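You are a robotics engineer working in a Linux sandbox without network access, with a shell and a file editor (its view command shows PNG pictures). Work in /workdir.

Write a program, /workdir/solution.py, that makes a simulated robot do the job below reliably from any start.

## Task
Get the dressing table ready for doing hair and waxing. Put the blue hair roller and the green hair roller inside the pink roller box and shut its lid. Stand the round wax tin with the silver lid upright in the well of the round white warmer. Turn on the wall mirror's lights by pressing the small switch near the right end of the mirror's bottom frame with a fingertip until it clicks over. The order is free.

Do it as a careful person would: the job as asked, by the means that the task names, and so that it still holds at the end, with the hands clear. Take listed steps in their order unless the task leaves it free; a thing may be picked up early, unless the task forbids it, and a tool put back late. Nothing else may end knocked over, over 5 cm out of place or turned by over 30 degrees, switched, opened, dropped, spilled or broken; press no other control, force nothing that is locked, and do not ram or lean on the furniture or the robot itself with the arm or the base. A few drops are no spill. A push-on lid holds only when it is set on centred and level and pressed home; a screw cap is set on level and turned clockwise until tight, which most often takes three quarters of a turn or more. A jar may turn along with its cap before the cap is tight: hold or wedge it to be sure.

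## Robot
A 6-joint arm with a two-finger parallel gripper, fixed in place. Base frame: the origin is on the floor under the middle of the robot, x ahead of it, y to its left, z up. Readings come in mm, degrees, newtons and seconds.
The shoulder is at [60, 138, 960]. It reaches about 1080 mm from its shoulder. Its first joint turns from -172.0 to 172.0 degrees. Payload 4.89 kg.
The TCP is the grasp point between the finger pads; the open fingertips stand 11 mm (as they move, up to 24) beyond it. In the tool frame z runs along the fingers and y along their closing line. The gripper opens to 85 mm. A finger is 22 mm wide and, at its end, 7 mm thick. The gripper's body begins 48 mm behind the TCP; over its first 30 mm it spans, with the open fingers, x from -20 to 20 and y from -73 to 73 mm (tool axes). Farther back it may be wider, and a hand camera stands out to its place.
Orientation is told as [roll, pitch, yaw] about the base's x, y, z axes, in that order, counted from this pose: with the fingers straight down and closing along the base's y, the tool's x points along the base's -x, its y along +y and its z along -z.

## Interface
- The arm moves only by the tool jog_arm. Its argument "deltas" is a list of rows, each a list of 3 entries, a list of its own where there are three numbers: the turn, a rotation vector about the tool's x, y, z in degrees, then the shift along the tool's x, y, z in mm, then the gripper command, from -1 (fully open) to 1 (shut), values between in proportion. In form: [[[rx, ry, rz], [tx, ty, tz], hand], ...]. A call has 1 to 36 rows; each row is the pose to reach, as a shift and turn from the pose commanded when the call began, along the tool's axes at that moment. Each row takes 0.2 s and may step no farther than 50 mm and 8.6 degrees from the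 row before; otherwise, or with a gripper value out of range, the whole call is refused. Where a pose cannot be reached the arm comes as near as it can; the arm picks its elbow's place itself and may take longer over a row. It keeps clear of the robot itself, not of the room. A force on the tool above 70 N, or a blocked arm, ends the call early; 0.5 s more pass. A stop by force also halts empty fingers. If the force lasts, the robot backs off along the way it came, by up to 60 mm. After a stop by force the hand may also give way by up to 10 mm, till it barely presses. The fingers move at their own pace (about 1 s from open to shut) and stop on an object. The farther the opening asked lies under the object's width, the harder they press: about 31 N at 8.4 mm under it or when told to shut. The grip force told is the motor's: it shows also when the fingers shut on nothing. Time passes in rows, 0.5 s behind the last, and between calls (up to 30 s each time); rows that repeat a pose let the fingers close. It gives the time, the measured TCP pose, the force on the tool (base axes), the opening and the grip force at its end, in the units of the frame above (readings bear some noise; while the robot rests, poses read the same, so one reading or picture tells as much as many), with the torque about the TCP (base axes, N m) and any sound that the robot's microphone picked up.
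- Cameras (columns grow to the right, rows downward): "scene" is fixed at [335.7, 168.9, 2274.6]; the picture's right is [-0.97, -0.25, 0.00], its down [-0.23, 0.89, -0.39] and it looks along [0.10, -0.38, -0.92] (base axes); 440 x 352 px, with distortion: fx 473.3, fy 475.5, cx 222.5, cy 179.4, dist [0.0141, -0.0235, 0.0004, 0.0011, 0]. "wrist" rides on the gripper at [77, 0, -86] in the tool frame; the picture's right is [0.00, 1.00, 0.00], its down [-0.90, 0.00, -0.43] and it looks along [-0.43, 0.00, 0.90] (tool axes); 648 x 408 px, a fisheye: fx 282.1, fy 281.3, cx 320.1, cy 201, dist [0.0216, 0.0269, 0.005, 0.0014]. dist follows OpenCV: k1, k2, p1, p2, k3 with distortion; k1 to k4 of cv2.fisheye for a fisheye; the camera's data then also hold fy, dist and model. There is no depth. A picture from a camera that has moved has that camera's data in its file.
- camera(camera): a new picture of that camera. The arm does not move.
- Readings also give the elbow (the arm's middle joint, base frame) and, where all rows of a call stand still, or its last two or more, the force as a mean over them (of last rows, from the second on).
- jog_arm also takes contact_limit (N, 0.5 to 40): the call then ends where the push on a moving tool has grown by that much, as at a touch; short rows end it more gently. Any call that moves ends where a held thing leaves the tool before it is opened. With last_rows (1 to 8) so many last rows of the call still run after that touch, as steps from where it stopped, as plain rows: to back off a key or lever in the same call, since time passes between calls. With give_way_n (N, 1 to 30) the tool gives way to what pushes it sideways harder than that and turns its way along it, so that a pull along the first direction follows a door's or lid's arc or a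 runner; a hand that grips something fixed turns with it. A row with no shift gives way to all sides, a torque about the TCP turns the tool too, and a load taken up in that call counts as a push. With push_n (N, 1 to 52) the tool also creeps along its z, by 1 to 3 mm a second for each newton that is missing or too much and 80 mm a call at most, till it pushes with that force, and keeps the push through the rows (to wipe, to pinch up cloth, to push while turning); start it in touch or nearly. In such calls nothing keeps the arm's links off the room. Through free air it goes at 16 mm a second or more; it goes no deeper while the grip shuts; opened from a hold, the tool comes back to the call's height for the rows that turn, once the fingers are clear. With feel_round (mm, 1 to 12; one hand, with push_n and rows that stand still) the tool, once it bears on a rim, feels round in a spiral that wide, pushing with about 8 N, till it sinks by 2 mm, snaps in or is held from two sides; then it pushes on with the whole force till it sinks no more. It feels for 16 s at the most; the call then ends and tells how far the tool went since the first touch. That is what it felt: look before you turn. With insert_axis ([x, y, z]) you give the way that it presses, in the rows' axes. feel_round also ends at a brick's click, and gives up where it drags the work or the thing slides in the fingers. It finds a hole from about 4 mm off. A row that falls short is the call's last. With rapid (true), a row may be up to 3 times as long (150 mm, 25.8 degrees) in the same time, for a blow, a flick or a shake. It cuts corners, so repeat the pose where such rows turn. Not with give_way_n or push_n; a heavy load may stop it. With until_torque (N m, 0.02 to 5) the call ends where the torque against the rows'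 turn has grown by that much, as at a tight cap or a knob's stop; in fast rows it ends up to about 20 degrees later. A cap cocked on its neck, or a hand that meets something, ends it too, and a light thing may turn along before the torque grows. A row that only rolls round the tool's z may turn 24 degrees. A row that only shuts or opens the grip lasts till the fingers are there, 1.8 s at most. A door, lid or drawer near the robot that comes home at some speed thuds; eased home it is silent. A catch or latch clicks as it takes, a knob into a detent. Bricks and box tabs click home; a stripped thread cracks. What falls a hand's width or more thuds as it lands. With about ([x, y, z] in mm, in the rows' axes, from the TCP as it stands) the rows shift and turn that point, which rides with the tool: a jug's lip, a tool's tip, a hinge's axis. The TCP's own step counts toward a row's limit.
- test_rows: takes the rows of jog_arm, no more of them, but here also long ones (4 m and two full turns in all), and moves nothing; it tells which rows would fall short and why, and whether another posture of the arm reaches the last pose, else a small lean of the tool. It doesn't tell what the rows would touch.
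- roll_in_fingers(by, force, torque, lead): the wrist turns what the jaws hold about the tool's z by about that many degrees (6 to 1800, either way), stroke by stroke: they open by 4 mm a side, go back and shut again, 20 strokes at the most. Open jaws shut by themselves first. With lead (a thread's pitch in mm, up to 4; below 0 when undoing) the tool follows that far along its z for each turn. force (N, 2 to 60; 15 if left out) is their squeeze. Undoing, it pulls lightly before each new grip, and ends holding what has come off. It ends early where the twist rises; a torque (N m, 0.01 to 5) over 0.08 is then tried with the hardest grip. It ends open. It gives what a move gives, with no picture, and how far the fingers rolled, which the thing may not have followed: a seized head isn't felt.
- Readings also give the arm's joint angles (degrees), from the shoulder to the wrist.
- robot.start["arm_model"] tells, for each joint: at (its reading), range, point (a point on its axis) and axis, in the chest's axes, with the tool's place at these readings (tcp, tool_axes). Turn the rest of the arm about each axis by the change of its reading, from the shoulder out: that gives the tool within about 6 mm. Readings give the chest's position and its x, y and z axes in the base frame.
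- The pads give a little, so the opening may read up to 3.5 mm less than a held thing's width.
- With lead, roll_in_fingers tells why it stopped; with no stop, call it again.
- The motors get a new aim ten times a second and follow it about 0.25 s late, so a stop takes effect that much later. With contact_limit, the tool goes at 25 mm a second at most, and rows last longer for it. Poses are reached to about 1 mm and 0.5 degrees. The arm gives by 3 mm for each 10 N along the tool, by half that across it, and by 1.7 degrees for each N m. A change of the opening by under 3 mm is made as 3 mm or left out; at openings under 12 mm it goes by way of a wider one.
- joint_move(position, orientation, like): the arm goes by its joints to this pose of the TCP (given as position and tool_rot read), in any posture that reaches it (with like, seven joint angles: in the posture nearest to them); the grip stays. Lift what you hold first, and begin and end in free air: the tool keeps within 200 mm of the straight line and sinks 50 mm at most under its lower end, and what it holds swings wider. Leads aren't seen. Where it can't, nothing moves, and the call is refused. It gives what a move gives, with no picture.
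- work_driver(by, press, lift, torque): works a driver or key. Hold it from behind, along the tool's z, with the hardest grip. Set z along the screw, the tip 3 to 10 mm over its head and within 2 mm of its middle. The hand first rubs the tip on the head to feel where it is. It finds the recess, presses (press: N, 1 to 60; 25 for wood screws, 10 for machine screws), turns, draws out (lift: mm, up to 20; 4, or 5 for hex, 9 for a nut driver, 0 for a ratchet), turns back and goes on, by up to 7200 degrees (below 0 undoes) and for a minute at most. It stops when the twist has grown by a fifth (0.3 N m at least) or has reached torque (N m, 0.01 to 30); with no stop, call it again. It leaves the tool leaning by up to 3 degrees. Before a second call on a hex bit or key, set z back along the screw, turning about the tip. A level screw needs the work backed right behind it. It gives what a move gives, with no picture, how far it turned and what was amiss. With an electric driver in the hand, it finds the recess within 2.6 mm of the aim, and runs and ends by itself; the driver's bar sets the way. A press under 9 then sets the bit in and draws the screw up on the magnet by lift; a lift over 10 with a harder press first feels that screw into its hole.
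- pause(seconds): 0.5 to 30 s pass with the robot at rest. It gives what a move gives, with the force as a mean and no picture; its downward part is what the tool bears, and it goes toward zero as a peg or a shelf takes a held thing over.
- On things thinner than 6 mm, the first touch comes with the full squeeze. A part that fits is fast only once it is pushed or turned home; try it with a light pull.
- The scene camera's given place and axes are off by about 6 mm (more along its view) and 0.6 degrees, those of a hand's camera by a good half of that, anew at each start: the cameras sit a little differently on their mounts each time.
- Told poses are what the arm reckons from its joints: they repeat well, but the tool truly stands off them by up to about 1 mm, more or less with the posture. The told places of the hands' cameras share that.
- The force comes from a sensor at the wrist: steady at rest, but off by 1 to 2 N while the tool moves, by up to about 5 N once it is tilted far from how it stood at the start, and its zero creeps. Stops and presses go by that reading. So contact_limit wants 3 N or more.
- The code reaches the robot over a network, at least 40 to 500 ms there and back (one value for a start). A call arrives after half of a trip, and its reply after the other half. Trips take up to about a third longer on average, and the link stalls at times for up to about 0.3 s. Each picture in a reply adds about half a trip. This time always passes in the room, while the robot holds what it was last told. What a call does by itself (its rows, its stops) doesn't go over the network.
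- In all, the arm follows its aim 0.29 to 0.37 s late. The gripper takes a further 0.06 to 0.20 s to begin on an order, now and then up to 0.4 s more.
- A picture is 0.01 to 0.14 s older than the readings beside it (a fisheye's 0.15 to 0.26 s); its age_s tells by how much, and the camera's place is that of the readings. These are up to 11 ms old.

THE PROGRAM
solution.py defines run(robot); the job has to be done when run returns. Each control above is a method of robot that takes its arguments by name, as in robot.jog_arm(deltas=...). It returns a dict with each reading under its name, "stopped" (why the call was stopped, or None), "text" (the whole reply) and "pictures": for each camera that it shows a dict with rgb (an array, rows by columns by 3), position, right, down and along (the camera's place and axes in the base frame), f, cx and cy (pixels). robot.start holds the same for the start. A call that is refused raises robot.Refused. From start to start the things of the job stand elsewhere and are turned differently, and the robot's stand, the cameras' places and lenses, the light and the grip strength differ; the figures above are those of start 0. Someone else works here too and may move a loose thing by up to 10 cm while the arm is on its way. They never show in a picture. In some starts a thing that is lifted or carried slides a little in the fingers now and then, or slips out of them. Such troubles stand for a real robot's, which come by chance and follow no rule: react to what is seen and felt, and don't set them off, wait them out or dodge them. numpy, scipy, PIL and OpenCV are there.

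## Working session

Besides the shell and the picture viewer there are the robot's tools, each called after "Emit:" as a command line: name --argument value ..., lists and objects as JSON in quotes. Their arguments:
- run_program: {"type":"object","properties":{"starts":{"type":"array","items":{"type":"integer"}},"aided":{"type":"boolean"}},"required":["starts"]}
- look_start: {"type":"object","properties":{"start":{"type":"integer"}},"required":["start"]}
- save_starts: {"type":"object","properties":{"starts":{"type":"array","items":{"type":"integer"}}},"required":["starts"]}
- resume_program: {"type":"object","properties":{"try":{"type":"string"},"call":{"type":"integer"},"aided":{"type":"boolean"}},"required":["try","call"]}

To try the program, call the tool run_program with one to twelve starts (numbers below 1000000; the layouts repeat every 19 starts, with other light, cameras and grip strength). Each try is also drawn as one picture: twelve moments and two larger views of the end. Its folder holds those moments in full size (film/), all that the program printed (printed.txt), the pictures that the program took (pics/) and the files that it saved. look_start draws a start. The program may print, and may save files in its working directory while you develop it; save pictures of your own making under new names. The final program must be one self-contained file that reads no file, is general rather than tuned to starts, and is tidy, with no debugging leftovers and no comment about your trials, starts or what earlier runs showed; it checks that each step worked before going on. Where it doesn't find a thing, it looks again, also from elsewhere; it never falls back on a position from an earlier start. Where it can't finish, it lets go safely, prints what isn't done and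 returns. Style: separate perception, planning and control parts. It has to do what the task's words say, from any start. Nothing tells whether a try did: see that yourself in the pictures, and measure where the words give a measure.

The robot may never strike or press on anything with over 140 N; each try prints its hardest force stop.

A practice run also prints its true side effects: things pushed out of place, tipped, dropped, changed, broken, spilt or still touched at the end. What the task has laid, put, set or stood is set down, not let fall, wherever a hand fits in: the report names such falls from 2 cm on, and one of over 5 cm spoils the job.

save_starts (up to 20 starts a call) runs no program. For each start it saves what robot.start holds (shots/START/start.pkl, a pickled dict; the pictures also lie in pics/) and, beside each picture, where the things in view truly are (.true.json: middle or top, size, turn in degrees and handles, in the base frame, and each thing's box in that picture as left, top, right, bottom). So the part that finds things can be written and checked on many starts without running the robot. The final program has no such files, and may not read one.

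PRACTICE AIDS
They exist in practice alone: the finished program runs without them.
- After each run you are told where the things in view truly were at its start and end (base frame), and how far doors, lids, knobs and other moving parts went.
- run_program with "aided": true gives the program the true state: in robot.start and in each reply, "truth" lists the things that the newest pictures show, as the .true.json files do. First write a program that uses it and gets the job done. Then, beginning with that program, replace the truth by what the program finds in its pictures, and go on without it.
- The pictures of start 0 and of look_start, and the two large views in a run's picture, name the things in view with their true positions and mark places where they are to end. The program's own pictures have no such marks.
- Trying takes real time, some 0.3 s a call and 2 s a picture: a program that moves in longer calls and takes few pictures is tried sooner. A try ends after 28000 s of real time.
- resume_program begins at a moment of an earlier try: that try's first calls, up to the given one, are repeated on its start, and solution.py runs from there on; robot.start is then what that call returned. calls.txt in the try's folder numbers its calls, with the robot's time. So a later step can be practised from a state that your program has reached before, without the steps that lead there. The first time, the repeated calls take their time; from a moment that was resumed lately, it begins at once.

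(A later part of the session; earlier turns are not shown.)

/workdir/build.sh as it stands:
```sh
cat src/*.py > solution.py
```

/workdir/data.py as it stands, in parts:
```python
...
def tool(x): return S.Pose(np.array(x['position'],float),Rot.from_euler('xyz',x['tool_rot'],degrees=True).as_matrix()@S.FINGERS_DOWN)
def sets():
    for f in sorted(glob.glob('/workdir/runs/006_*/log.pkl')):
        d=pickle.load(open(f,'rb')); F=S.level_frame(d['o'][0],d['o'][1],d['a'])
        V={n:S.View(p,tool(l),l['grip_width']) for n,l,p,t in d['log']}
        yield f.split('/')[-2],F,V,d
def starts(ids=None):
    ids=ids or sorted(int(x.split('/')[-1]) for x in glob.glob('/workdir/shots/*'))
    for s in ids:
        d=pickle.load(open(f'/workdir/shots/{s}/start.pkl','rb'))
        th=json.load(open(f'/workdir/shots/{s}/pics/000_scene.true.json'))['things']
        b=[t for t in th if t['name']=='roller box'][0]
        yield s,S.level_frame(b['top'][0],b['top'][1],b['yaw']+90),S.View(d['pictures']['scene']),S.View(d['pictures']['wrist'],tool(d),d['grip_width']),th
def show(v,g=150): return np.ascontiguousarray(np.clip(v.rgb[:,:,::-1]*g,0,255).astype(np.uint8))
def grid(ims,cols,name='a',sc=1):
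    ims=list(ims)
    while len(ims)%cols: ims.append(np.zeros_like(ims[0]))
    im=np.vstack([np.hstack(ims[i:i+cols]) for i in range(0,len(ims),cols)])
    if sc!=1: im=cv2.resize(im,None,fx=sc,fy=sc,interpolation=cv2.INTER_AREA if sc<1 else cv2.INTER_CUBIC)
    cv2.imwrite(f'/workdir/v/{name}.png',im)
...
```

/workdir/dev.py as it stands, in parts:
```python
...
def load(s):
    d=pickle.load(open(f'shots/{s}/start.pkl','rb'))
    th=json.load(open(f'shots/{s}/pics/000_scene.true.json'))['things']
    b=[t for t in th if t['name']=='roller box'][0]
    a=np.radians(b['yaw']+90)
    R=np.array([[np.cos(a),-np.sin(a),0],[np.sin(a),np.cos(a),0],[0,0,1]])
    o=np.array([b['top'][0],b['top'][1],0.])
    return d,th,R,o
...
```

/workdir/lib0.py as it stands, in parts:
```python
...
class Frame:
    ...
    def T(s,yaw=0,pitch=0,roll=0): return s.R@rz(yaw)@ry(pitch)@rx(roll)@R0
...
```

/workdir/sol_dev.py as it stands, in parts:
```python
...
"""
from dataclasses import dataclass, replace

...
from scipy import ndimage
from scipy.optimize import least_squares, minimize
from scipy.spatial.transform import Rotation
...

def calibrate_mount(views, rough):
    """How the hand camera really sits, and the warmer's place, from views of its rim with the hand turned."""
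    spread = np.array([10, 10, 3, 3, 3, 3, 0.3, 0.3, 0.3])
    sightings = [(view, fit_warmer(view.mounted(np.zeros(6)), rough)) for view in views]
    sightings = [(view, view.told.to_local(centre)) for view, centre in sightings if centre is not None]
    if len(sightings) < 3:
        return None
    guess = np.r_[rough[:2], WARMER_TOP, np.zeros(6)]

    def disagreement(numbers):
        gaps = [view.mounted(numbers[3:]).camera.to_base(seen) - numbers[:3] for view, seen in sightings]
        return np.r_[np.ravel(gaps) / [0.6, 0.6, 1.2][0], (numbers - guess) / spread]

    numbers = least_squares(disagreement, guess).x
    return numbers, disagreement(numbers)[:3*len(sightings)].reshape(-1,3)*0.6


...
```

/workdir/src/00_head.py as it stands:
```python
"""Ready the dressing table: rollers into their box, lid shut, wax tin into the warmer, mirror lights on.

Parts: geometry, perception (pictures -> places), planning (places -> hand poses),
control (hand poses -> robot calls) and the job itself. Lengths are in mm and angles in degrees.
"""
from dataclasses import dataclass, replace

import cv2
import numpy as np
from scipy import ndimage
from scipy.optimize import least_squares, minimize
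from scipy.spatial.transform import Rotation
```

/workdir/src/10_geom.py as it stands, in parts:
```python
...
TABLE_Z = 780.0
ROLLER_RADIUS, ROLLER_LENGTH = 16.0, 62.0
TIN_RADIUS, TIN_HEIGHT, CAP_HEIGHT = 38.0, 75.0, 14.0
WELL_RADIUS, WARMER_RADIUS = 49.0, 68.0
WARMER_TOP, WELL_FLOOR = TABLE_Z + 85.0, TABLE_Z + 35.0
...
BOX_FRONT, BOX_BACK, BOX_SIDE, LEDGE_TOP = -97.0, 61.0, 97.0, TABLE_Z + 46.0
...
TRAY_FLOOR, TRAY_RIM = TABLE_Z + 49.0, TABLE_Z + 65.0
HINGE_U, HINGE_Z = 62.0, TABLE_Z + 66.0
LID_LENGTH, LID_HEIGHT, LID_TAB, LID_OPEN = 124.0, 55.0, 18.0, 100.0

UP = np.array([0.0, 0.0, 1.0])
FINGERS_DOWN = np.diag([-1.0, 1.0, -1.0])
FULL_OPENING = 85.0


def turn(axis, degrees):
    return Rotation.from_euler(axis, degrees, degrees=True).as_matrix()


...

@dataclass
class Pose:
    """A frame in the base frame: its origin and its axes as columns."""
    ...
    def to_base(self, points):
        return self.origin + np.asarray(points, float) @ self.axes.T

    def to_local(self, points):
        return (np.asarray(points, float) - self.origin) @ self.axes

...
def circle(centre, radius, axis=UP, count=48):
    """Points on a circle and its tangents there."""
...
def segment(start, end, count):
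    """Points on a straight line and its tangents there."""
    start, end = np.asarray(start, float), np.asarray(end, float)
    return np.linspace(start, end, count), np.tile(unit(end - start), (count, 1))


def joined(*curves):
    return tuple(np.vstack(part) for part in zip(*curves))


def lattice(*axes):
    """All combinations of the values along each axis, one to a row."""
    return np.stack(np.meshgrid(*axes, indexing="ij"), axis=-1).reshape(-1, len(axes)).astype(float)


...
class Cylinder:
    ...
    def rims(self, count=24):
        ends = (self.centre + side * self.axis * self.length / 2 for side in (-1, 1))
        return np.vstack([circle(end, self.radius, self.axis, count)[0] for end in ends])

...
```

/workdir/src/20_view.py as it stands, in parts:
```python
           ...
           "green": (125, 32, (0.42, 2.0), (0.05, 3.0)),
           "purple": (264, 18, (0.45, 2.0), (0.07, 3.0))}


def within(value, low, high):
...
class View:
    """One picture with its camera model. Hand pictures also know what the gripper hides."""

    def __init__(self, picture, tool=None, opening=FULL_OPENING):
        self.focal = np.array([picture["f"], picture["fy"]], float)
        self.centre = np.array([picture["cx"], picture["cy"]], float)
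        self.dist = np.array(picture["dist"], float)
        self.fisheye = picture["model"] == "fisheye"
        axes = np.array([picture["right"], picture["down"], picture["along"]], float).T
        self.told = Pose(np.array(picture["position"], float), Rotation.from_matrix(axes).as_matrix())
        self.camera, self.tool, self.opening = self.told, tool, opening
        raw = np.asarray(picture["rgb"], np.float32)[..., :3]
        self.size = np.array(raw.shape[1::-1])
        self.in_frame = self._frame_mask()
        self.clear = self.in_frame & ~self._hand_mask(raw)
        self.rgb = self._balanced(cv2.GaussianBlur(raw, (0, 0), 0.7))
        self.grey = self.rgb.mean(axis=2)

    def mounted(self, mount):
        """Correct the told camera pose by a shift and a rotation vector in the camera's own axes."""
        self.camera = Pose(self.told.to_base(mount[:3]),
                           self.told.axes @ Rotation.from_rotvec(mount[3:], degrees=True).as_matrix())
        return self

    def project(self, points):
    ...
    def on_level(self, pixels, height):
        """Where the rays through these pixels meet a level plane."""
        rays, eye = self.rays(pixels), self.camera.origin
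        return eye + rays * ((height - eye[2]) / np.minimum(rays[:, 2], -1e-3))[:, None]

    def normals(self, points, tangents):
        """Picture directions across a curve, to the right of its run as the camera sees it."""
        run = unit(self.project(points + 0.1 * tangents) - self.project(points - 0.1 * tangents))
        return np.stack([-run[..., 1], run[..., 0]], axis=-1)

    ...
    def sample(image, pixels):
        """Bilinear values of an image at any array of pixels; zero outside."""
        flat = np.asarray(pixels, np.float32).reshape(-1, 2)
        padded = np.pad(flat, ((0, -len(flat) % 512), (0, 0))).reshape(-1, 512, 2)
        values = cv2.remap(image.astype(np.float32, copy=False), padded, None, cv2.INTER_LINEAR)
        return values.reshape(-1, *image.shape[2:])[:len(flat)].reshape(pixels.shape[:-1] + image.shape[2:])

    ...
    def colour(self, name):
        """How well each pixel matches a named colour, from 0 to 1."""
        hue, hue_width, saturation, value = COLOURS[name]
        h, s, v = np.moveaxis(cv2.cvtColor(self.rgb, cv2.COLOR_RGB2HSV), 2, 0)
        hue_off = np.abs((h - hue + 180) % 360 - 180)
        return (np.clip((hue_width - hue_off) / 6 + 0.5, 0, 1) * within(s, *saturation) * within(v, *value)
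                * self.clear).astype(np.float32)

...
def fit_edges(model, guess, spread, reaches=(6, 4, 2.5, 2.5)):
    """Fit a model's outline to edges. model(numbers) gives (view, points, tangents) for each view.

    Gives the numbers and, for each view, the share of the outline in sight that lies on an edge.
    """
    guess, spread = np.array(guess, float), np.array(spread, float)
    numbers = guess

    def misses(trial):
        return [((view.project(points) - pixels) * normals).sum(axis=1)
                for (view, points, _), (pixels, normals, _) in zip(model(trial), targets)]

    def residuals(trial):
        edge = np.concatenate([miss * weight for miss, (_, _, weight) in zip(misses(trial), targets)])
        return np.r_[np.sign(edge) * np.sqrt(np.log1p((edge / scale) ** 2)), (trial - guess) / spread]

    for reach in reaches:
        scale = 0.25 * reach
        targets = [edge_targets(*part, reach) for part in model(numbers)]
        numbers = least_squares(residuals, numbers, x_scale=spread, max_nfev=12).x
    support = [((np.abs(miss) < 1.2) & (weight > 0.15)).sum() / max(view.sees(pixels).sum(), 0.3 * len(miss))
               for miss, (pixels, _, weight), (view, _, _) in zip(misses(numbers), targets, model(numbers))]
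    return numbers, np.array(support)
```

View /workdir/start0/pics/000_scene.png

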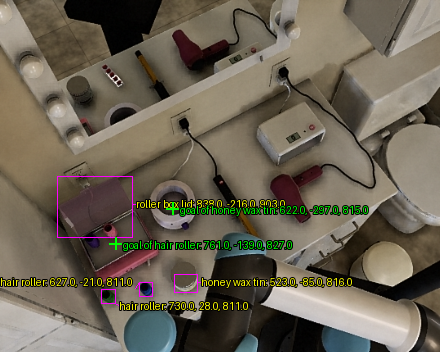

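```bash
cd /workdir && sh build.sh; cat src/*.py > sol_dev.py; cat > t7.py <<'E'
from data import *
n,F,V,d=next(sets())
print(list(V))
grid([show(V[k]) for k in ('overA','overB','box','tin0','roll0','mirA')],2)
E
python t7.py; head -c 1500 runs/008*/printed.txt; python - <<'E'
import json
th=json.load(open('/workdir/shots/0/pics/000_scene.true.json'))
for t in th['things']: print(t)
E
```

```text
['overA', 'overB', 'box', 'warm0', 'warm1', 'warm2', 'tin0', 'tin1', 'roll0', 'roll1', 'mirF', 'mirA', 'mirB']
{'stopped': None, 'text': "would fall short: row 1, 2 (row 1: the arm would meet the robot's body; short by 10.0 mm and 0.0 degrees; another posture of the arm reaches the last pose)", 'would fall short': "row 1, 2 (row 1: the arm would meet the robot's body; short by 10.0 mm and 0.0 degrees; another posture of the arm reaches the last pose)", 'truth': [{'name': 'hair roller', 'centre': [453.0, 495.0, 811.0], 'size': [32.0, 32.0, 62.0], 'yaw': -142.0, 'tilt': 0, 'foot_top_z': [780.0, 842.0]}, {'name': 'roller box', 'top': [587.0, 490.0, 827.0], 'size': [176.0, 110.0], 'yaw': -90.0}, {'name': 'hair roller', 'centre': [454.0, 414.0, 811.0], 'size': [32.0, 32.0, 62.0], 'yaw': -103.0, 'tilt': 0, 'foot_top_z': [780.0, 842.0]}, {'name': 'roller box lid', 'centre': [695.0, 490.0, 903.0], 'handles': [[719.0, 490.0, 969.0]], 'moves': 'turns', 'axis': [0.0, 1.0, 0.0], 'pivot': [649.0, 490.0, 846.0], 'now': 100.0, 'shut_open': [0.0, 100.0]}, {'name': 'honey wax tin', 'centre': [380.0, 360.0, 816.0], 'size': [76.0, 76.0, 72.0], 'yaw': -90.0, 'tilt': 0, 'foot_top_z': [780.0, 852.0]}, {'name': 'wax warmer well', 'top': [600.0, 280.0, 815.0], 'size': [90.0, 90.0], 'yaw': -90.0}, {'name': 'mirror light switch', 'centre': [762.0, -137.0, 1110.0], 'handles': [[756.0, -135.0, 1110.0]],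 'moves': 'turns', 'axis': [0.0, 0.0, 1.0], 'pivot': [770.0, -140.0, 1110.0], 'now': -0.0, 'shut_open': [0.0, 40.0]}, {'name': 'honey wax tin lid', 'centre': [380.0, 360.0, 848.0], 'size': [76.0, 76.0, 13.0], 'yaw{'name': 'hair roller', 'centre': [627.0, -21.0, 811.0], 'size': [32.0, 32.0, 62.0], 'yaw': -131.0, 'tilt': 0, 'foot_top_z': [780.0, 842.0], 'box': [139, 282, 152, 296]}
{'name': 'roller box', 'top': [761.0, -139.0, 827.0], 'size': [176.0, 110.0], 'yaw': -135.0}
{'name': 'hair roller', 'centre': [730.0, 28.0, 811.0], 'size': [32.0, 32.0, 62.0], 'yaw': -155.0, 'tilt': 0, 'foot_top_z': [780.0, 842.0], 'box': [101, 289, 115, 303]}
{'name': 'roller box lid', 'centre': [838.0, -216.0, 903.0], 'handles': [[855.0, -232.0, 969.0]], 'moves': 'turns', 'axis': [0.71, 0.71, 0.0], 'pivot': [805.0, -183.0, 846.0], 'now': 100.0, 'shut_open': [0.0, 100.0], 'box': [57, 176, 132, 237]}
{'name': 'honey wax tin', 'centre': [523.0, -85.0, 816.0], 'size': [76.0, 76.0, 72.0], 'yaw': -135.0, 'tilt': 0, 'foot_top_z': [780.0, 852.0], 'box': [174, 274, 197, 292]}
{'name': 'wax warmer well', 'top': [622.0, -297.0, 815.0], 'size': [90.0, 90.0], 'yaw': -135.0}
```

View /workdir/v/a.png

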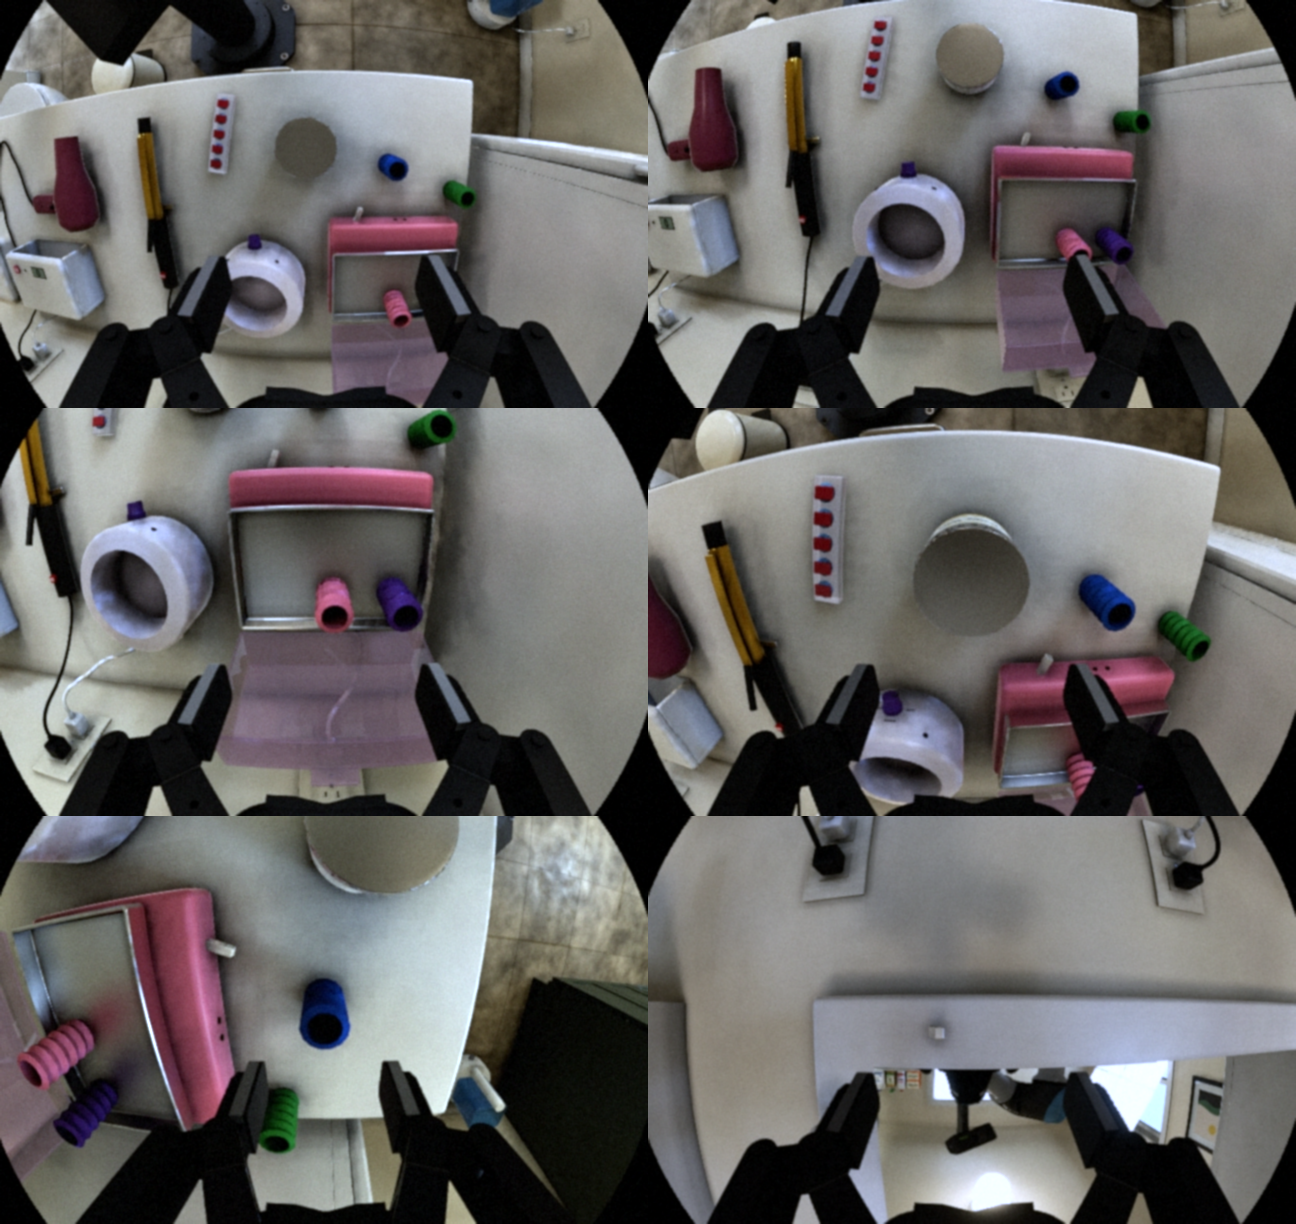

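```bash
cd /workdir && ls runs runs/008*; cat runs/008*/calls.txt | cut -c1-200 | head -12; grep -n "test_rows" -r runs/008*/*.py | head; python - <<'E'
import pickle,numpy as np,json
d=pickle.load(open('/workdir/shots/0/start.pkl','rb'))
print({k:(v if k not in('pictures','text','arm_model') else '..') for k,v in d.items()})
print(d['arm_model'])
from data import *
for s,F,sc,w,th in starts(list(range(19))):
    r=[F.to_local(t['centre'])[:2].round().tolist() for t in th if t['name']=='hair roller']
    print(s,round(F.yaw),F.to_local([60,138,0])[:2].round(),F.to_local(w.tool.origin).round(),r)
E
```

```text
runs:
002_start1
003_start1
004_start1
005_start1
006_start0
006_start3
006_start5
006_start7
008_start1

runs/008_start1:
calls.txt
film
film.png
pics
printed.txt
solution.py
1 1.6 s jog_arm
2 1.8 s test_rows
3 5.0 s jog_arm
4 7.9 s jog_arm
5 9.8 s jog_arm
6 13.7 s jog_arm
7 14.9 s jog_arm
8 16.9 s jog_arm
9 18.9 s jog_arm
10 21.4 s jog_arm
11 21.6 s camera
12 23.3 s jog_arm
48:    print(robot.test_rows(deltas=[[[0,0,0],[0,0,10],1],[[0,0,0],[0,0,900],1]]))
{'stopped': None, 'text': '..', 'clock': 0.0, 'position': [454.5, 133.3, 1267.4], 'tool_rot': [-0.1, 0.0, 0.0], 'ft_force': [0.0, 0.0, 0.0], 'wrist_torque': [0.0, 0.0, 0.0], 'grip_width': 85.1, 'grip_force': 0.1, 'joint angles': [-0.1, -10.2, 0.0, 80.6, 70.5, 90.1, -0.1], 'elbow': [-14.9, 7.0, 1378.0], 'chest position': [0.0, -0.2, 960.3], 'chest axes': [[1.0, 0.0002, 0.0], [-0.0002, 1.0, 0.0], [0.0, 0.0, 1.0]], 'pictures': '..', 'arm_model': '..'}
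{'at': [-0.08, -10.2, 0.0, 80.63, 70.47, 90.07, -0.1], 'range': [[-170.0, 170.0], [-95.0, 112.0], [0.0, 0.0], [2.0, 164.0], [-66.0, 273.0], [-170.0, 170.0], [-175.0, 175.0]], 'point': [[60.0, 0.0, 0.0], [60.2, 138.0, 0.0], [60.2, 138.0, 0.0], [-15.2, 7.1, 418.3], [354.2, 6.6, 549.5], [354.3, 133.6, 549.5], [454.4, 133.4, 449.6]], 'axis': [[0.0, 0.0, 1.0], [0.0013, 1.0, 0.0], [0.0, 0.0, 0.0], [0.0013, 1.0, 0.0], [-0.0013, -1.0, 0.0], [-1.0, 0.0013, -0.0005], [0.0005, -0.0012, -1.0]], 'slides': [False, False, False, False, False, False, False], 'tcp': [454.4, 133.2, 307.5], 'tool_axes': [[-1.0, -0.0004, -0.0005], [-0.0004, 1.0, -0.0012], [0.0005, -0.0012, -1.0]]}
0 -45 [-692. -300.] [-409.  -24. 1267.] [[-178.0, -11.0], [-140.0, 96.0]]
1 0 [-527. -352.] [-412. -144. 1314.] [[-134.0, 5.0], [-133.0, -76.0]]
2 -45 [-692. -351.] [-460.  -50. 1254.] [[-281.0, 3.0], [-191.0, -37.0]]
3 0 [-527. -402.] [-400. -200. 1290.] [[-140.0, -12.0], [-104.0, -157.0]]
4 -45 [-742. -301.] [-215. -390. 1295.] [[-135.0, 62.0], [-288.0, -111.0]]
5 0 [-527. -302.] [-204. -505. 1339.] [[-220.0, 82.0], [-258.0, -53.0]]
6 -45 [-742. -301.] [-176. -475. 1287.] [[-175.0, 53.0], [-288.0, -91.0]]
7 -45 [-692. -400.] [-436. -208. 1324.] [[-191.0, 34.0], [-139.0, 6.0]]
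8 -45 [-692. -351.] [-248. -483. 1340.] [[-272.0, 64.0], [-129.0, -1.0]]
9 0 [-527. -302.] [-202. -390. 1287.] [[-148.0, 68.0], [-152.0, -53.0]]
10 -45 [-692. -300.] [-439. -106. 1349.] [[-243.0, 72.0], [-263.0, -23.0]]
11 -45 [-692. -300.] [-372. -155. 1326.] [[-192.0, -49.0], [-231.0, 9.0]]
12 -45 [-692. -351.] [-170. -400. 1274.] [[-185.0, -23.0], [-278.0, -112.0]]
13 0 [-527. -352.] [-247. -302. 1279.] [[-280.0, 69.0], [-132.0, 20.0]]
14 0 [-527. -402.] [-121. -628. 1260.] [[-155.0, 80.0], [-175.0, -25.0]]
15 -45 [-692. -351.] [-313. -276. 1348.] [[-277.0, -81.0], [-223.0, -42.0]]
16 -45 [-742. -350.] [-406. -222. 1339.] [[-151.0, -9.0], [-213.0, 23.0]]
17 -45 [-692. -351.] [-453. -148. 1332.] [[-177.0, 93.0], [-296.0, -192.0]]
18 0 [-527. -302.] [-216. -556. 1328.] [[-180.0, -46.0], [-269.0, 71.0]]
```

```bash
cd /workdir && sed -n 42,90p runs/008_start1/solution.py; cut -c1-220 runs/008_start1/printed.txt | sed -n 1,6p
```

```text
    def look(names=('honey wax tin','honey wax tin lid')):
        y=robot.camera(camera='wrist')
        print('   ',[(t['name'][-3:],(F.R.T@(np.array(t['centre'])-F.o)).round().tolist(),t.get('tilt')) for t in y['truth'] if t['name'] in names])
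    def tip(u,v,z,yaw=0,pitch=0,L=24):
        R=F.T(yaw,pitch); return F.P(u,v,z)-L*R[:,2],R
    A.go([tip(-150,60,1050,90,-50)],hand=1.,show=False)
    print(robot.test_rows(deltas=[[[0,0,0],[0,0,10],1],[[0,0,0],[0,0,900],1]]))
    A.go([tip(-150,110,1050,90,-50)],show=False)
    x=robot.jog_arm(deltas=[[[0,0,0],(A.R.T@F.R@[0,5*i,0]).tolist(),1] for i in range(1,15)],contact_limit=3); A.take(x)
    print('cabinet',F.R.T@(A.p+24*A.R[:,2]+11*A.R[:,0]*-1-F.o),x['stopped'])
    A.go([tip(-150,0,1050,90,-50)],show=False)
    A.go([F.pose(-207,-130,950)],hand=-1.,show=False)
    for z in (818,824,828,832,835):
        A.go([F.pose(-207,-130,875)],show=False)
        A.go([F.pose(-207,-130,z+14.5)],step=8,show=False)
        x=A.go([(A.p,A.R)],hand=1.,hold=3,show=False); f0=x['mean force']
        x=A.go([F.pose(-207,-130,z+14.5+8)],step=2,hold=4,show=False); print(z,x['grip_width'],f0,x['mean force'],x['wrist_torque']); look()
        A.go([F.pose(-207,-130,z+14.5)],step=2,show=False)
        A.go([(A.p,A.R)],hand=-1.,hold=2,show=False)
    A.go([F.pose(-207,-130,950)],show=False); look()
    A.go([F.pose(-207,-130,875)],show=False)
    A.go([F.pose(-207,-130,822+14.5)],step=8,show=False)
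    A.go([(A.p,A.R)],hand=1.,hold=3,show=False)
    A.go([F.pose(-207,-130,940)],step=15,show=False); look()
    A.go([F.pose(13,-210,940)],step=20,show=False); look()
    A.go([F.pose(13,-210,895)],step=10,show=False); look()
    x=robot.jog_arm(deltas=[[[0,0,0],[0,0,2*i],1] for i in range(1,15)],contact_limit=4); A.take(x); print(x['position'],x['ft_force'],x['stopped']); look()
    x=A.go([(A.p,A.R)],hand=-1.,hold=2); print(x)
    A.go([F.pose(13,-210,950)],step=15); look()
{'stopped': None, 'text': "would fall short: row 1, 2 (row 1: the arm would meet the robot's body; short by 10.0 mm and 0.0 degrees; another posture of the arm reaches the last pose)", 'would fall short': "row 1, 2 (row 
cabinet [-149.51622437  160.07989893 1058.98857957] stopped in row 11: the force on the tool changed by as much as was asked; the commanded pose now lies on the row's line, as far along as the tool got
818 76.2 [-0.03, -0.15, 0.23] [0.61, -0.56, -2.56] [0.1, 0.07, -0.01]
    [('tin', [-207.0, -130.0, 823.0], 0), ('lid', [-207.0, -130.0, 855.0], 0)]
824 76.2 [-0.56, 0.05, 0.71] [-0.4, 0.38, -2.91] [-0.08, -0.09, -0.01]
    [('tin', [-207.0, -130.0, 823.0], 1), ('lid', [-207.0, -130.0, 855.0], 1)]
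```

```bash
cd /workdir && cat > t7.py <<'E'
from data import *
ims=[]
for n,F,V,d in sets():
    ims+=[show(V[k]) for k in ('mirF','mirA','mirB')]
grid(ims,3,sc=0.8)
E
python t7.py
```

```text
(no output)
```

View /workdir/v/a.png

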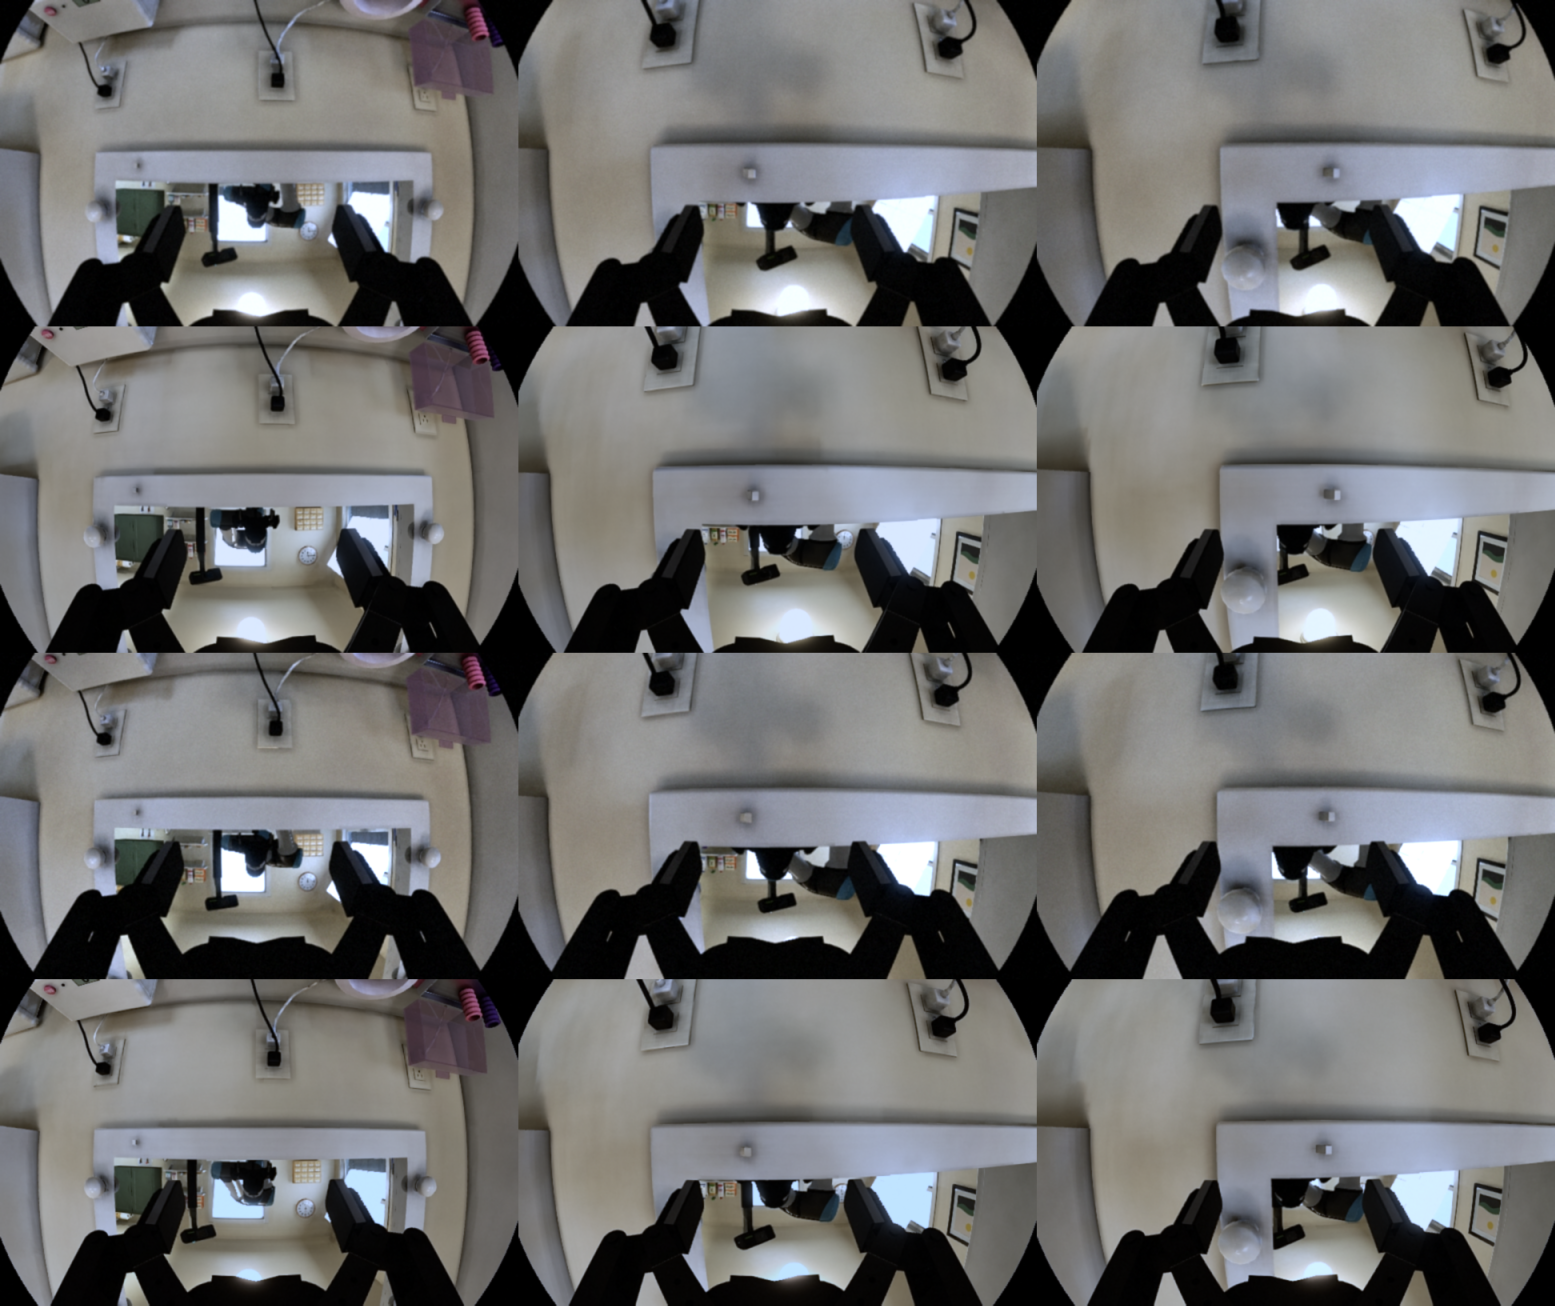

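```bash
cd /workdir && python - <<'E'
import re
s=open('src/10_geom.py').read()
s=s.replace("TIN_RADIUS, TIN_HEIGHT, CAP_HEIGHT = 38.0, 75.0, 14.0","TIN_RADIUS, TIN_HEIGHT, CAP_HEIGHT = 37.7, 75.0, 13.0")
s=s.replace("WELL_RADIUS, WARMER_RADIUS = 49.0, 68.0","WELL_RADIUS, WARMER_RADIUS = 49.6, 69.0")
s=s.replace("LID_LENGTH, LID_HEIGHT, LID_TAB, LID_OPEN = 124.0, 55.0, 18.0, 100.0\n","LID_LENGTH, LID_HEIGHT, LID_TAB, LID_OPEN = 124.0, 55.0, 18.0, 100.0\n\nMIRROR_BAND, SWITCH_LENGTH = 55.0, 16.0  # the width of the mirror's frame; how far the switch stands out\n")
open('src/10_geom.py','w').write(s)

s=open('src/00_head.py').read()
s=s.replace("from dataclasses import dataclass, replace","from copy import copy\nfrom dataclasses import dataclass, field, replace").replace("least_squares, minimize","least_squares")
open('src/00_head.py','w').write(s)

s=open('src/30_find.py').read()
s=s[:s.index("def calibrate_mount")]
open('src/30_find.py','w').write(s)
E
cat >> src/20_view.py <<'E'
def pad_outline():
    """The edges of the fully open finger pads that the hand camera sees, in the tool frame."""
    half, tip, near, far = 42.9, 10.8, 10.95, -10.7
    curves = []
    for side in (-1, 1):
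        curves += [segment([near, side * (half + 2.5), tip], [near, side * (half + 6), tip], 4),
                   segment([near, side * (half + 3), tip - 37.1], [near, side * (half + 6), tip - 37.1], 4),
                   segment([-6, side * half, tip], [7, side * half, tip], 6),
                   segment([far, side * (half + 0.25), tip - 33], [far, side * (half + 0.25), tip - 5], 10)]
        curves += [segment([near, side * (half + out), tip - 34], [near, side * (half + out), tip - 2], 10)
                   for out in (1.5, 7.1)]
    return joined(*curves)


def find_mount(view):
    """How the hand camera really sits (see View.mounted), from where it sees the open fingers; None if unsure."""
    view = copy(view).mounted(np.zeros(6))
    view.clear, view.rgb = view.in_frame, np.sqrt(view.rgb)
    points, tangents = pad_outline()
    points, tangents = view.tool.to_base(points), tangents @ view.tool.axes.T
    shifts = lattice(np.arange(-9, 9.1, 0.75), np.arange(-9, 9.1, 0.75), np.arange(-10.5, 10.6, 1.5))
    pixels, across = view.project(points - (shifts @ view.told.axes.T)[:, None]), 1.5 * view.normals(points, tangents)
    grey = view.rgb.mean(axis=2)
    contrast = np.minimum(np.abs(view.sample(grey, pixels + across) - view.sample(grey, pixels - across)), 0.15)
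    mount, support = fit_edges(lambda trial: [(view.mounted(trial), points, tangents)],
                               [*shifts[contrast.mean(axis=1).argmax()], 0, 0, 0], [3, 3, 3, 0.3, 0.3, 0.3], (3, 2.5, 2))
    return mount if support[0] > 0.7 else None


E
cat > src/32_rollers.py <<'E'
@dataclass
class Patch:
    """A patch of colour in a picture, told by how far it extends in each of many directions."""
    view: View
    middle: np.ndarray
    directions: np.ndarray
    extents: np.ndarray

    def misses(self, roller):
        return (self.view.project(roller.rims(32)) @ self.directions.T).max(axis=0) - self.extents - COLOUR_FRINGE


def find_patches(view, colour):
    """The largest patches of a colour. Directions in which the hand or the border cuts one off are left out."""
    mask = (view.colour(colour) > 0.5).astype(np.uint8)
    mask = cv2.morphologyEx(mask, cv2.MORPH_OPEN, np.ones((2, 2), np.uint8), anchor=(0, 0), iterations=0)
    count, labels, stats, _ = cv2.connectedComponentsWithStats(cv2.dilate(mask, np.ones((5, 5), np.uint8)))
    inner = cv2.erode(view.clear.astype(np.uint8), np.ones((5, 5), np.uint8), borderValue=0) > 0
    directions = circle(np.zeros(3), 1.0, count=32)[0][:, :2]
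    patches = []
    for label in 1 + np.argsort(-stats[1:, cv2.CC_STAT_AREA])[:4]:
        pixels = np.argwhere((labels == label) & (mask > 0))[:, ::-1]
        if len(pixels) < 40:
            continue
        along = pixels @ directions.T
        cut = ~inner[pixels[:, 1], pixels[:, 0]]
        free = along[cut].max(axis=0, initial=-np.inf) < along.max(axis=0) - 1.0
        if free.sum() >= 10:
            patches.append(Patch(view, pixels.mean(axis=0), directions[free], along.max(axis=0)[free]))
    return patches


def fit_roller(patch, shape, guesses, spread):
    """The roller, of the poses that shape(numbers) gives, that matches a patch best, and its misfit in mm."""
    def residuals(numbers, guess):
        return np.r_[patch.misses(shape(numbers)), (numbers - guess) / spread]

    fits = [least_squares(residuals, guess, args=(np.array(guess),), loss="soft_l1", x_scale=spread, max_nfev=15)
            for guess in guesses]
    roller = shape(min(fits, key=lambda fit: fit.cost).x)
    pixel_size = np.linalg.norm(roller.centre - patch.view.camera.origin) / patch.view.focal[0]
    return roller, np.abs(patch.misses(roller)).mean() * pixel_size


def roller_at(centre, heading=0.0, tilt=0.0):
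    axis = turn("z", heading) @ turn("y", tilt) @ UP
    return Cylinder(np.array(centre, float), axis, ROLLER_RADIUS, ROLLER_LENGTH)


def find_roller(view, colour, box):
    """A roller of this colour, standing or lying on the table or on the box, or else leaning; None if unseen."""
    found = []
    for patch in find_patches(view, colour):
        for floor in (TABLE_Z, TRAY_FLOOR):
            high, low = floor + ROLLER_LENGTH / 2, floor + ROLLER_RADIUS
            stands, lies = (patch.view.on_level([patch.middle], height)[0] for height in (high, low))
            fits = [fit_roller(patch, lambda n: roller_at([*n, high]), [stands[:2]], [100, 100]),
                    fit_roller(patch, lambda n: roller_at([*n[:2], low], n[2], 90),
                               [[*lies[:2], heading] for heading in (0, 60, 120)], [100, 100, 500])]
            found += [(misfit + doubt, roller) for doubt, (roller, misfit) in zip((0.0, 0.3), fits)
                      if over_box(box, roller.centre) == (floor > TABLE_Z)]
        if not any(misfit < 1.5 for misfit, _ in found):
            roller, misfit = fit_roller(patch, lambda n: roller_at(n[:3], *n[3:]),
                                        [[*lies, heading, 55] for heading in range(0, 360, 90)], [100, 100, 30, 500, 100])
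            if TABLE_Z + 10 < roller.centre[2] < WARMER_TOP + 40:
                found.append((misfit + 1.0, roller))
    misfit, roller = min(found, key=lambda entry: entry[0], default=(np.inf, None))
    print('   ',colour,[(round(m,1),box.to_local(r.centre).round().tolist(),round(r.axis[2],1)) for m,r in sorted(found,key=lambda e:e[0])[:2]])
    return roller if misfit < 3.0 else None


def find_held_roller(view, colour, expected):
    """The roller between the pads, where it can only have slid or swung; None if it is not seen there."""
    tool = view.tool

    def shape(numbers):
        axis = tool.axes @ turn("y", numbers[2]) @ tool.axes.T @ expected.axis
        return replace(expected, centre=expected.centre + tool.axes @ [numbers[0], 0, numbers[1]], axis=axis)

    fits = [fit_roller(patch, shape, [[0, 0, swing] for swing in (-25, 0, 25)], [5, 5, 12])
            for patch in find_patches(view, colour)[:1]]
    return fits[0][0] if fits and fits[0][1] < 2.5 else None


E
python - <<'E'
s=open('/workdir/src/20_view.py').read()
s=s.replace('''"purple": (264, 18, (0.45, 2.0), (0.07, 3.0))}
''','''"purple": (264, 18, (0.45, 2.0), (0.07, 3.0))}
COLOUR_FRINGE = 1.0  # pixels by which blur shrinks a patch of colour
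''')
open('/workdir/src/20_view.py','w').write(s)
s=open('/workdir/src/10_geom.py').read()
s=s.replace('''@dataclass
class Cylinder:''','''def over_box(box, point):
    u, v, _ = box.to_local(point)
    return bool(BOX_FRONT < u < BOX_BACK and abs(v) < BOX_SIDE)


@dataclass
class Cylinder:''')
open('/workdir/src/10_geom.py','w').write(s)
s=open('/workdir/src/32_rollers.py').read()
s=s.replace("    mask = cv2.morphologyEx(mask, cv2.MORPH_OPEN, np.ones((2, 2), np.uint8), anchor=(0, 0), iterations=0)\n","")
open('/workdir/src/32_rollers.py','w').write(s)
E
cat src/*.py > sol_dev.py
cat > t7.py <<'E'
from data import *
import time
np.set_printoptions(precision=2,suppress=True,linewidth=170)
MM=pickle.load(open('mounts.pkl','rb'))
for n,F,V,d in sets():
    ms=[S.find_mount(V[k]) for k in ('overA','overB','warm0','tin0','roll0','mirF')]
    print(n,np.median(ms,0)-MM[n],np.std(ms,0))
    th=d['log'][0][3]
    print([F.to_local(t['centre']).round().tolist() for t in th if t['name']=='hair roller'])
    for k in ('overA','box','roll0'):
        v=V[k].mounted(np.median(ms,0)); print(' ',k); t=time.time()
        for c in ('blue','green')+(('purple','pink') if k=='box' else ()): S.find_roller(v,c,F)
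    print(time.time()-t)
E
python t7.py
```

```text
Traceback (most recent call last):
  File "/workdir/t7.py", line 7, in <module>
    print(n,np.median(ms,0)-MM[n],np.std(ms,0))
            ~~~~~~~~~^^^^^^
ValueError: setting an array element with a sequence. The requested array has an inhomogeneous shape after 1 dimensions. The detected shape was (6,) + inhomogeneous part.
```

```bash
cd /workdir && cat > t8.py <<'E'
from data import *
np.set_printoptions(precision=2,suppress=True,linewidth=170)
MM=pickle.load(open('mounts.pkl','rb'))
for n,F,V,d in list(sets())[:2]:
    for k in ('overA','overB','warm0','tin0','roll0','mirF'):
        m=S.find_mount(V[k]); v=V[k]
        print(n,k,None if m is None else m-MM[n], v.tool.to_local(v.told.origin),Rot.from_matrix(v.tool.axes.T@v.told.axes).as_euler('xyz',degrees=True))
E
python t8.py
```

```text
006_start0 overA [ 1.05 -0.45 -0.04  0.12  0.08  0.01] [ 76.28  -1.07 -86.06] [-25.46  -0.05  90.04]
006_start0 overB [ 1.18 -0.8  -0.1  -0.02  0.03  0.03] [ 76.05  -1.14 -86.  ] [-25.46  -0.03  90.01]
006_start0 warm0 [ 0.68 -0.5  -0.27  0.11  0.02 -0.  ] [ 76.1   -0.57 -85.84] [-25.46  -0.05  90.05]
006_start0 tin0 [ 0.94 -0.91 -0.36 -0.06  0.04 -0.03] [ 75.87  -0.92 -85.83] [-25.4   -0.07  90.02]
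006_start0 roll0 None [ 77.47  -0.79 -85.53] [-25.47  -0.05  89.97]
006_start0 mirF [ 0.65 -0.03 -0.49 -0.1   0.    0.05] [ 76.73  -0.5  -85.31] [-25.5   -0.09  89.97]
006_start3 overA [-0.19 -0.89  0.03 -0.15  0.04  0.1 ] [ 76.23   0.34 -86.07] [-25.47  -0.09  90.01]
006_start3 overB [-0.4  -0.76 -0.14 -0.14  0.05  0.04] [ 76.28   0.51 -85.84] [-25.48  -0.09  90.04]
006_start3 warm0 [-0.25 -0.64 -0.32 -0.01  0.04  0.04] [ 76.05   0.37 -85.83] [-25.4   -0.1   90.03]
006_start3 tin0 [-0.84 -0.77  0.41  0.18  0.03 -0.59] [ 75.9    0.4  -86.03] [-25.36  -0.09  90.1 ]
006_start3 roll0 None [ 76.8   -1.07 -85.87] [-25.49   0.04  90.06]
006_start3 mirF [-0.3  -0.05 -0.4  -0.04  0.01  0.02] [ 76.7    0.33 -85.46] [-25.47  -0.08  89.96]
```

```bash
cd /workdir && python - <<'E'
s=open('/workdir/src/10_geom.py').read()
s=s.replace('''FULL_OPENING = 85.0
''','''FULL_OPENING = 85.0
CAMERA_PLACE, CAMERA_TILT = np.array([76.8, 0.0, -85.8]), 25.47  # the hand camera in the tool frame
''')
open('/workdir/src/10_geom.py','w').write(s)
s=open('/workdir/src/20_view.py').read()
s=s.replace('''    def __init__(self, picture, tool=None, opening=FULL_OPENING):''','''    def __init__(self, picture, opening=None):''')
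s=s.replace('''        self.camera, self.tool, self.opening = self.told, tool, opening
''','''        self.camera, self.tool, self.opening = self.told, None, opening
        if opening is not None:
            tool_axes = self.told.axes @ turn("z", -90) @ turn("y", CAMERA_TILT)
            self.tool = Pose(self.told.origin - tool_axes @ CAMERA_PLACE, tool_axes)
''')
s=s.replace("Hand pictures also know what the gripper hides.","Hand pictures come with the opening and know what the gripper hides.")
open('/workdir/src/20_view.py','w').write(s)
s=open('/workdir/data.py').read()
s=s.replace("S.View(p,tool(l),l['grip_width'])","S.View(p,l['grip_width'])").replace("tool(d),d['grip_width']","d['grip_width']")
open('/workdir/data.py','w').write(s)
E
cat src/*.py > sol_dev.py
python - <<'E'
from data import *
np.set_printoptions(precision=2,suppress=True,linewidth=170)
D=[];M=[]
for s,F,sc,w,th in starts():
    d=pickle.load(open(f'/workdir/shots/{s}/start.pkl','rb')); t=tool(d)
    D.append(np.r_[t.to_local(w.tool.origin),Rot.from_matrix(t.axes.T@w.tool.axes).as_rotvec(degrees=True)]); M.append(S.find_mount(w))
print(np.mean(D,0),np.std(D,0),sum(m is None for m in M))
E
sed -i "s/('overA','overB','warm0','tin0','roll0','mirF')/('overA','overB','warm0','tin0','mirF')/" t7.py; python t7.py
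```

```text
[-0.02 -0.03  0.07 -0.    0.   -0.01] [0.83 0.7  0.19 0.05 0.05 0.05] 0
006_start0 [-0.03 -0.03 -0.01 -0.    0.01  0.01] [0.06 0.12 0.04 0.08 0.03 0.03]
[[-178.0, -11.0, 811.0], [-140.0, 96.0, 811.0], [23.0, 1.0, 860.0], [23.0, 60.0, 860.0]]
  overA
    blue [(np.float64(1.2), [-180.0, -13.0, 811.0], np.float64(1.0)), (np.float64(1.4), [-468.0, 184.0, 796.0], np.float64(0.0))]
    green [(np.float64(1.3), [-140.0, 97.0, 811.0], np.float64(1.0)), (np.float64(5.0), [-134.0, 111.0, 796.0], np.float64(0.0))]
  box
    blue []
    green [(np.float64(1.3), [-142.0, 98.0, 809.0], np.float64(1.0)), (np.float64(1.6), [-140.0, 97.0, 811.0], np.float64(1.0))]
    purple [(np.float64(1.2), [23.0, 60.0, 860.0], np.float64(1.0)), (np.float64(4.6), [37.0, 69.0, 845.0], np.float64(0.0))]
    pink [(np.float64(0.5), [24.0, -0.0, 860.0], np.float64(1.0)), (np.float64(5.1), [39.0, 2.0, 845.0], np.float64(0.0))]
  roll0
    blue [(np.float64(1.1), [-178.0, -14.0, 811.0], np.float64(1.0)), (np.float64(1.2), [-331.0, 94.0, 811.0], np.float64(1.0))]
    green [(np.float64(0.5), [-137.0, 115.0, 796.0], np.float64(0.0)), (np.float64(1.2), [-138.0, 94.0, 811.0], np.float64(1.0))]
0.7137296199798584
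006_start3 [-0.01 -0.06  0.   -0.02 -0.    0.  ] [0.05 0.14 0.07 0.1  0.02 0.03]
[[-140.0, -12.0, 811.0], [-104.0, -157.0, 811.0], [23.0, 0.0, 860.0], [23.0, 60.0, 860.0]]
  overA
    blue [(np.float64(0.7), [-143.0, -12.0, 811.0], np.float64(1.0)), (np.float64(2.2), [-458.0, 190.0, 796.0], np.float64(0.0))]
    green [(np.float64(1.0), [-106.0, -157.0, 811.0], np.float64(1.0)), (np.float64(8.4), [-94.0, -164.0, 796.0], np.float64(0.0))]
  box
    blue [(np.float64(0.6), [-147.0, -12.0, 811.0], np.float64(1.0)), (np.float64(1.8), [-166.0, -16.0, 796.0], np.float64(0.0))]
    green [(np.float64(1.4), [-105.0, -150.0, 825.0], np.float64(1.0)), (np.float64(1.5), [-106.0, -157.0, 811.0], np.float64(1.0))]
    purple [(np.float64(1.0), [20.0, 61.0, 860.0], np.float64(1.0)), (np.float64(4.7), [33.0, 70.0, 845.0], np.float64(0.0))]
    pink [(np.float64(0.4), [20.0, 1.0, 860.0], np.float64(1.0)), (np.float64(5.5), [36.0, 2.0, 845.0], np.float64(0.0))]
  roll0
    blue [(np.float64(1.1), [-141.0, -13.0, 811.0], np.float64(1.0)), (np.float64(2.1), [-319.0, 111.0, 811.0], np.float64(1.0))]
    green []
0.4347975254058838
006_start5 [-0.01 -0.02  0.    0.03 -0.   -0.02] [0.12 0.11 0.03 0.07 0.04 0.04]
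[[-220.0, 82.0, 811.0], [-258.0, -53.0, 811.0], [23.0, 0.0, 860.0], [23.0, 60.0, 860.0]]
  overA
    blue [(np.float64(1.2), [-221.0, 84.0, 811.0], np.float64(1.0)), (np.float64(1.4), [-453.0, 199.0, 796.0], np.float64(0.0))]
    green [(np.float64(0.7), [-258.0, -52.0, 811.0], np.float64(1.0)), (np.float64(11.2), [-264.0, -42.0, 796.0], np.float64(0.0))]
  box
    blue []
    green []
    purple [(np.float64(0.8), [23.0, 61.0, 860.0], np.float64(1.0)), (np.float64(4.9), [36.0, 70.0, 845.0], np.float64(0.0))]
    pink [(np.float64(0.3), [23.0, 1.0, 860.0], np.float64(1.0)), (np.float64(5.6), [38.0, 2.0, 845.0], np.float64(0.0))]
  roll0
    blue [(np.float64(0.9), [-219.0, 82.0, 811.0], np.float64(1.0)), (np.float64(1.1), [-367.0, 156.0, 811.0], np.float64(1.0))]
    green [(np.float64(0.4), [-257.0, -55.0, 811.0], np.float64(1.0)), (np.float64(2.6), [-265.0, -72.0, 796.0], np.float64(0.0))]
1.43479585647583
006_start7 [ 0.02  0.   -0.03  0.    0.    0.  ] [0.19 0.14 0.05 0.08 0.07 0.04]
[[-191.0, 34.0, 811.0], [-139.0, 6.0, 811.0], [24.0, 0.0, 860.0], [23.0, 60.0, 860.0]]
  overA
    blue [(np.float64(1.0), [-191.0, 33.0, 811.0], np.float64(1.0)), (np.float64(7.8), [-188.0, 47.0, 796.0], np.float64(0.0))]
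    green [(np.float64(0.9), [-137.0, 5.0, 811.0], np.float64(1.0)), (np.float64(7.3), [-128.0, 16.0, 796.0], np.float64(0.0))]
  box
    blue []
    green [(np.float64(0.7), [-140.0, 6.0, 811.0], np.float64(1.0)), (np.float64(5.1), [-159.0, 8.0, 796.0], np.float64(0.0))]
    purple [(np.float64(1.1), [24.0, 59.0, 860.0], np.float64(1.0)), (np.float64(4.8), [38.0, 68.0, 845.0], np.float64(0.0))]
    pink [(np.float64(0.3), [24.0, -1.0, 860.0], np.float64(1.0)), (np.float64(5.2), [40.0, 0.0, 845.0], np.float64(0.0))]
  roll0
    blue [(np.float64(0.9), [-343.0, 130.0, 811.0], np.float64(1.0)), (np.float64(0.9), [-190.0, 32.0, 811.0], np.float64(1.0))]
    green [(np.float64(0.6), [-136.0, 4.0, 811.0], np.float64(1.0)), (np.float64(5.9), [-124.0, 16.0, 796.0], np.float64(0.0))]
0.7229330539703369
```

```bash
cd /workdir && cat > t8.py <<'E'
from data import *
np.set_printoptions(precision=2,suppress=True,linewidth=170)
MM=pickle.load(open('mounts.pkl','rb'))
ims=[]
for n,F,V,d in sets():
    th=d['log'][0][3]; R=[t for t in th if t['name']=='hair roller']
    for k,t,c in [('overA',R[0],'blue'),('overA',R[1],'green'),('roll0',R[0],'blue'),('roll1',R[1],'green'),('box',R[2],'pink'),('box',R[3],'purple')]:
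        v=V[k].mounted(MM[n]); r=S.roller_at(t['centre']); p=v.project(r.centre); sc=3
        m=(v.colour(c)>0.5).astype(np.uint8)
        A=np.float32([[sc,0,130-sc*p[0]],[0,sc,130-sc*p[1]]])
        im=cv2.warpAffine(np.clip(np.sqrt(v.rgb[:,:,::-1])*200,0,255).astype(np.uint8),A,(260,260),flags=cv2.INTER_CUBIC)
        mm=cv2.warpAffine(m,A,(260,260),flags=cv2.INTER_NEAREST)
        cs,_=cv2.findContours(mm,cv2.RETR_LIST,cv2.CHAIN_APPROX_NONE); cv2.drawContours(im,cs,-1,(0,255,255),1)
        for q in v.project(r.rims()): cv2.circle(im,tuple(int(x) for x in (A@[*q,1]).round()),1,(0,0,255),-1)
        ims.append(im)
grid(ims,6)
E
python t8.py
```

```text
(no output)
```

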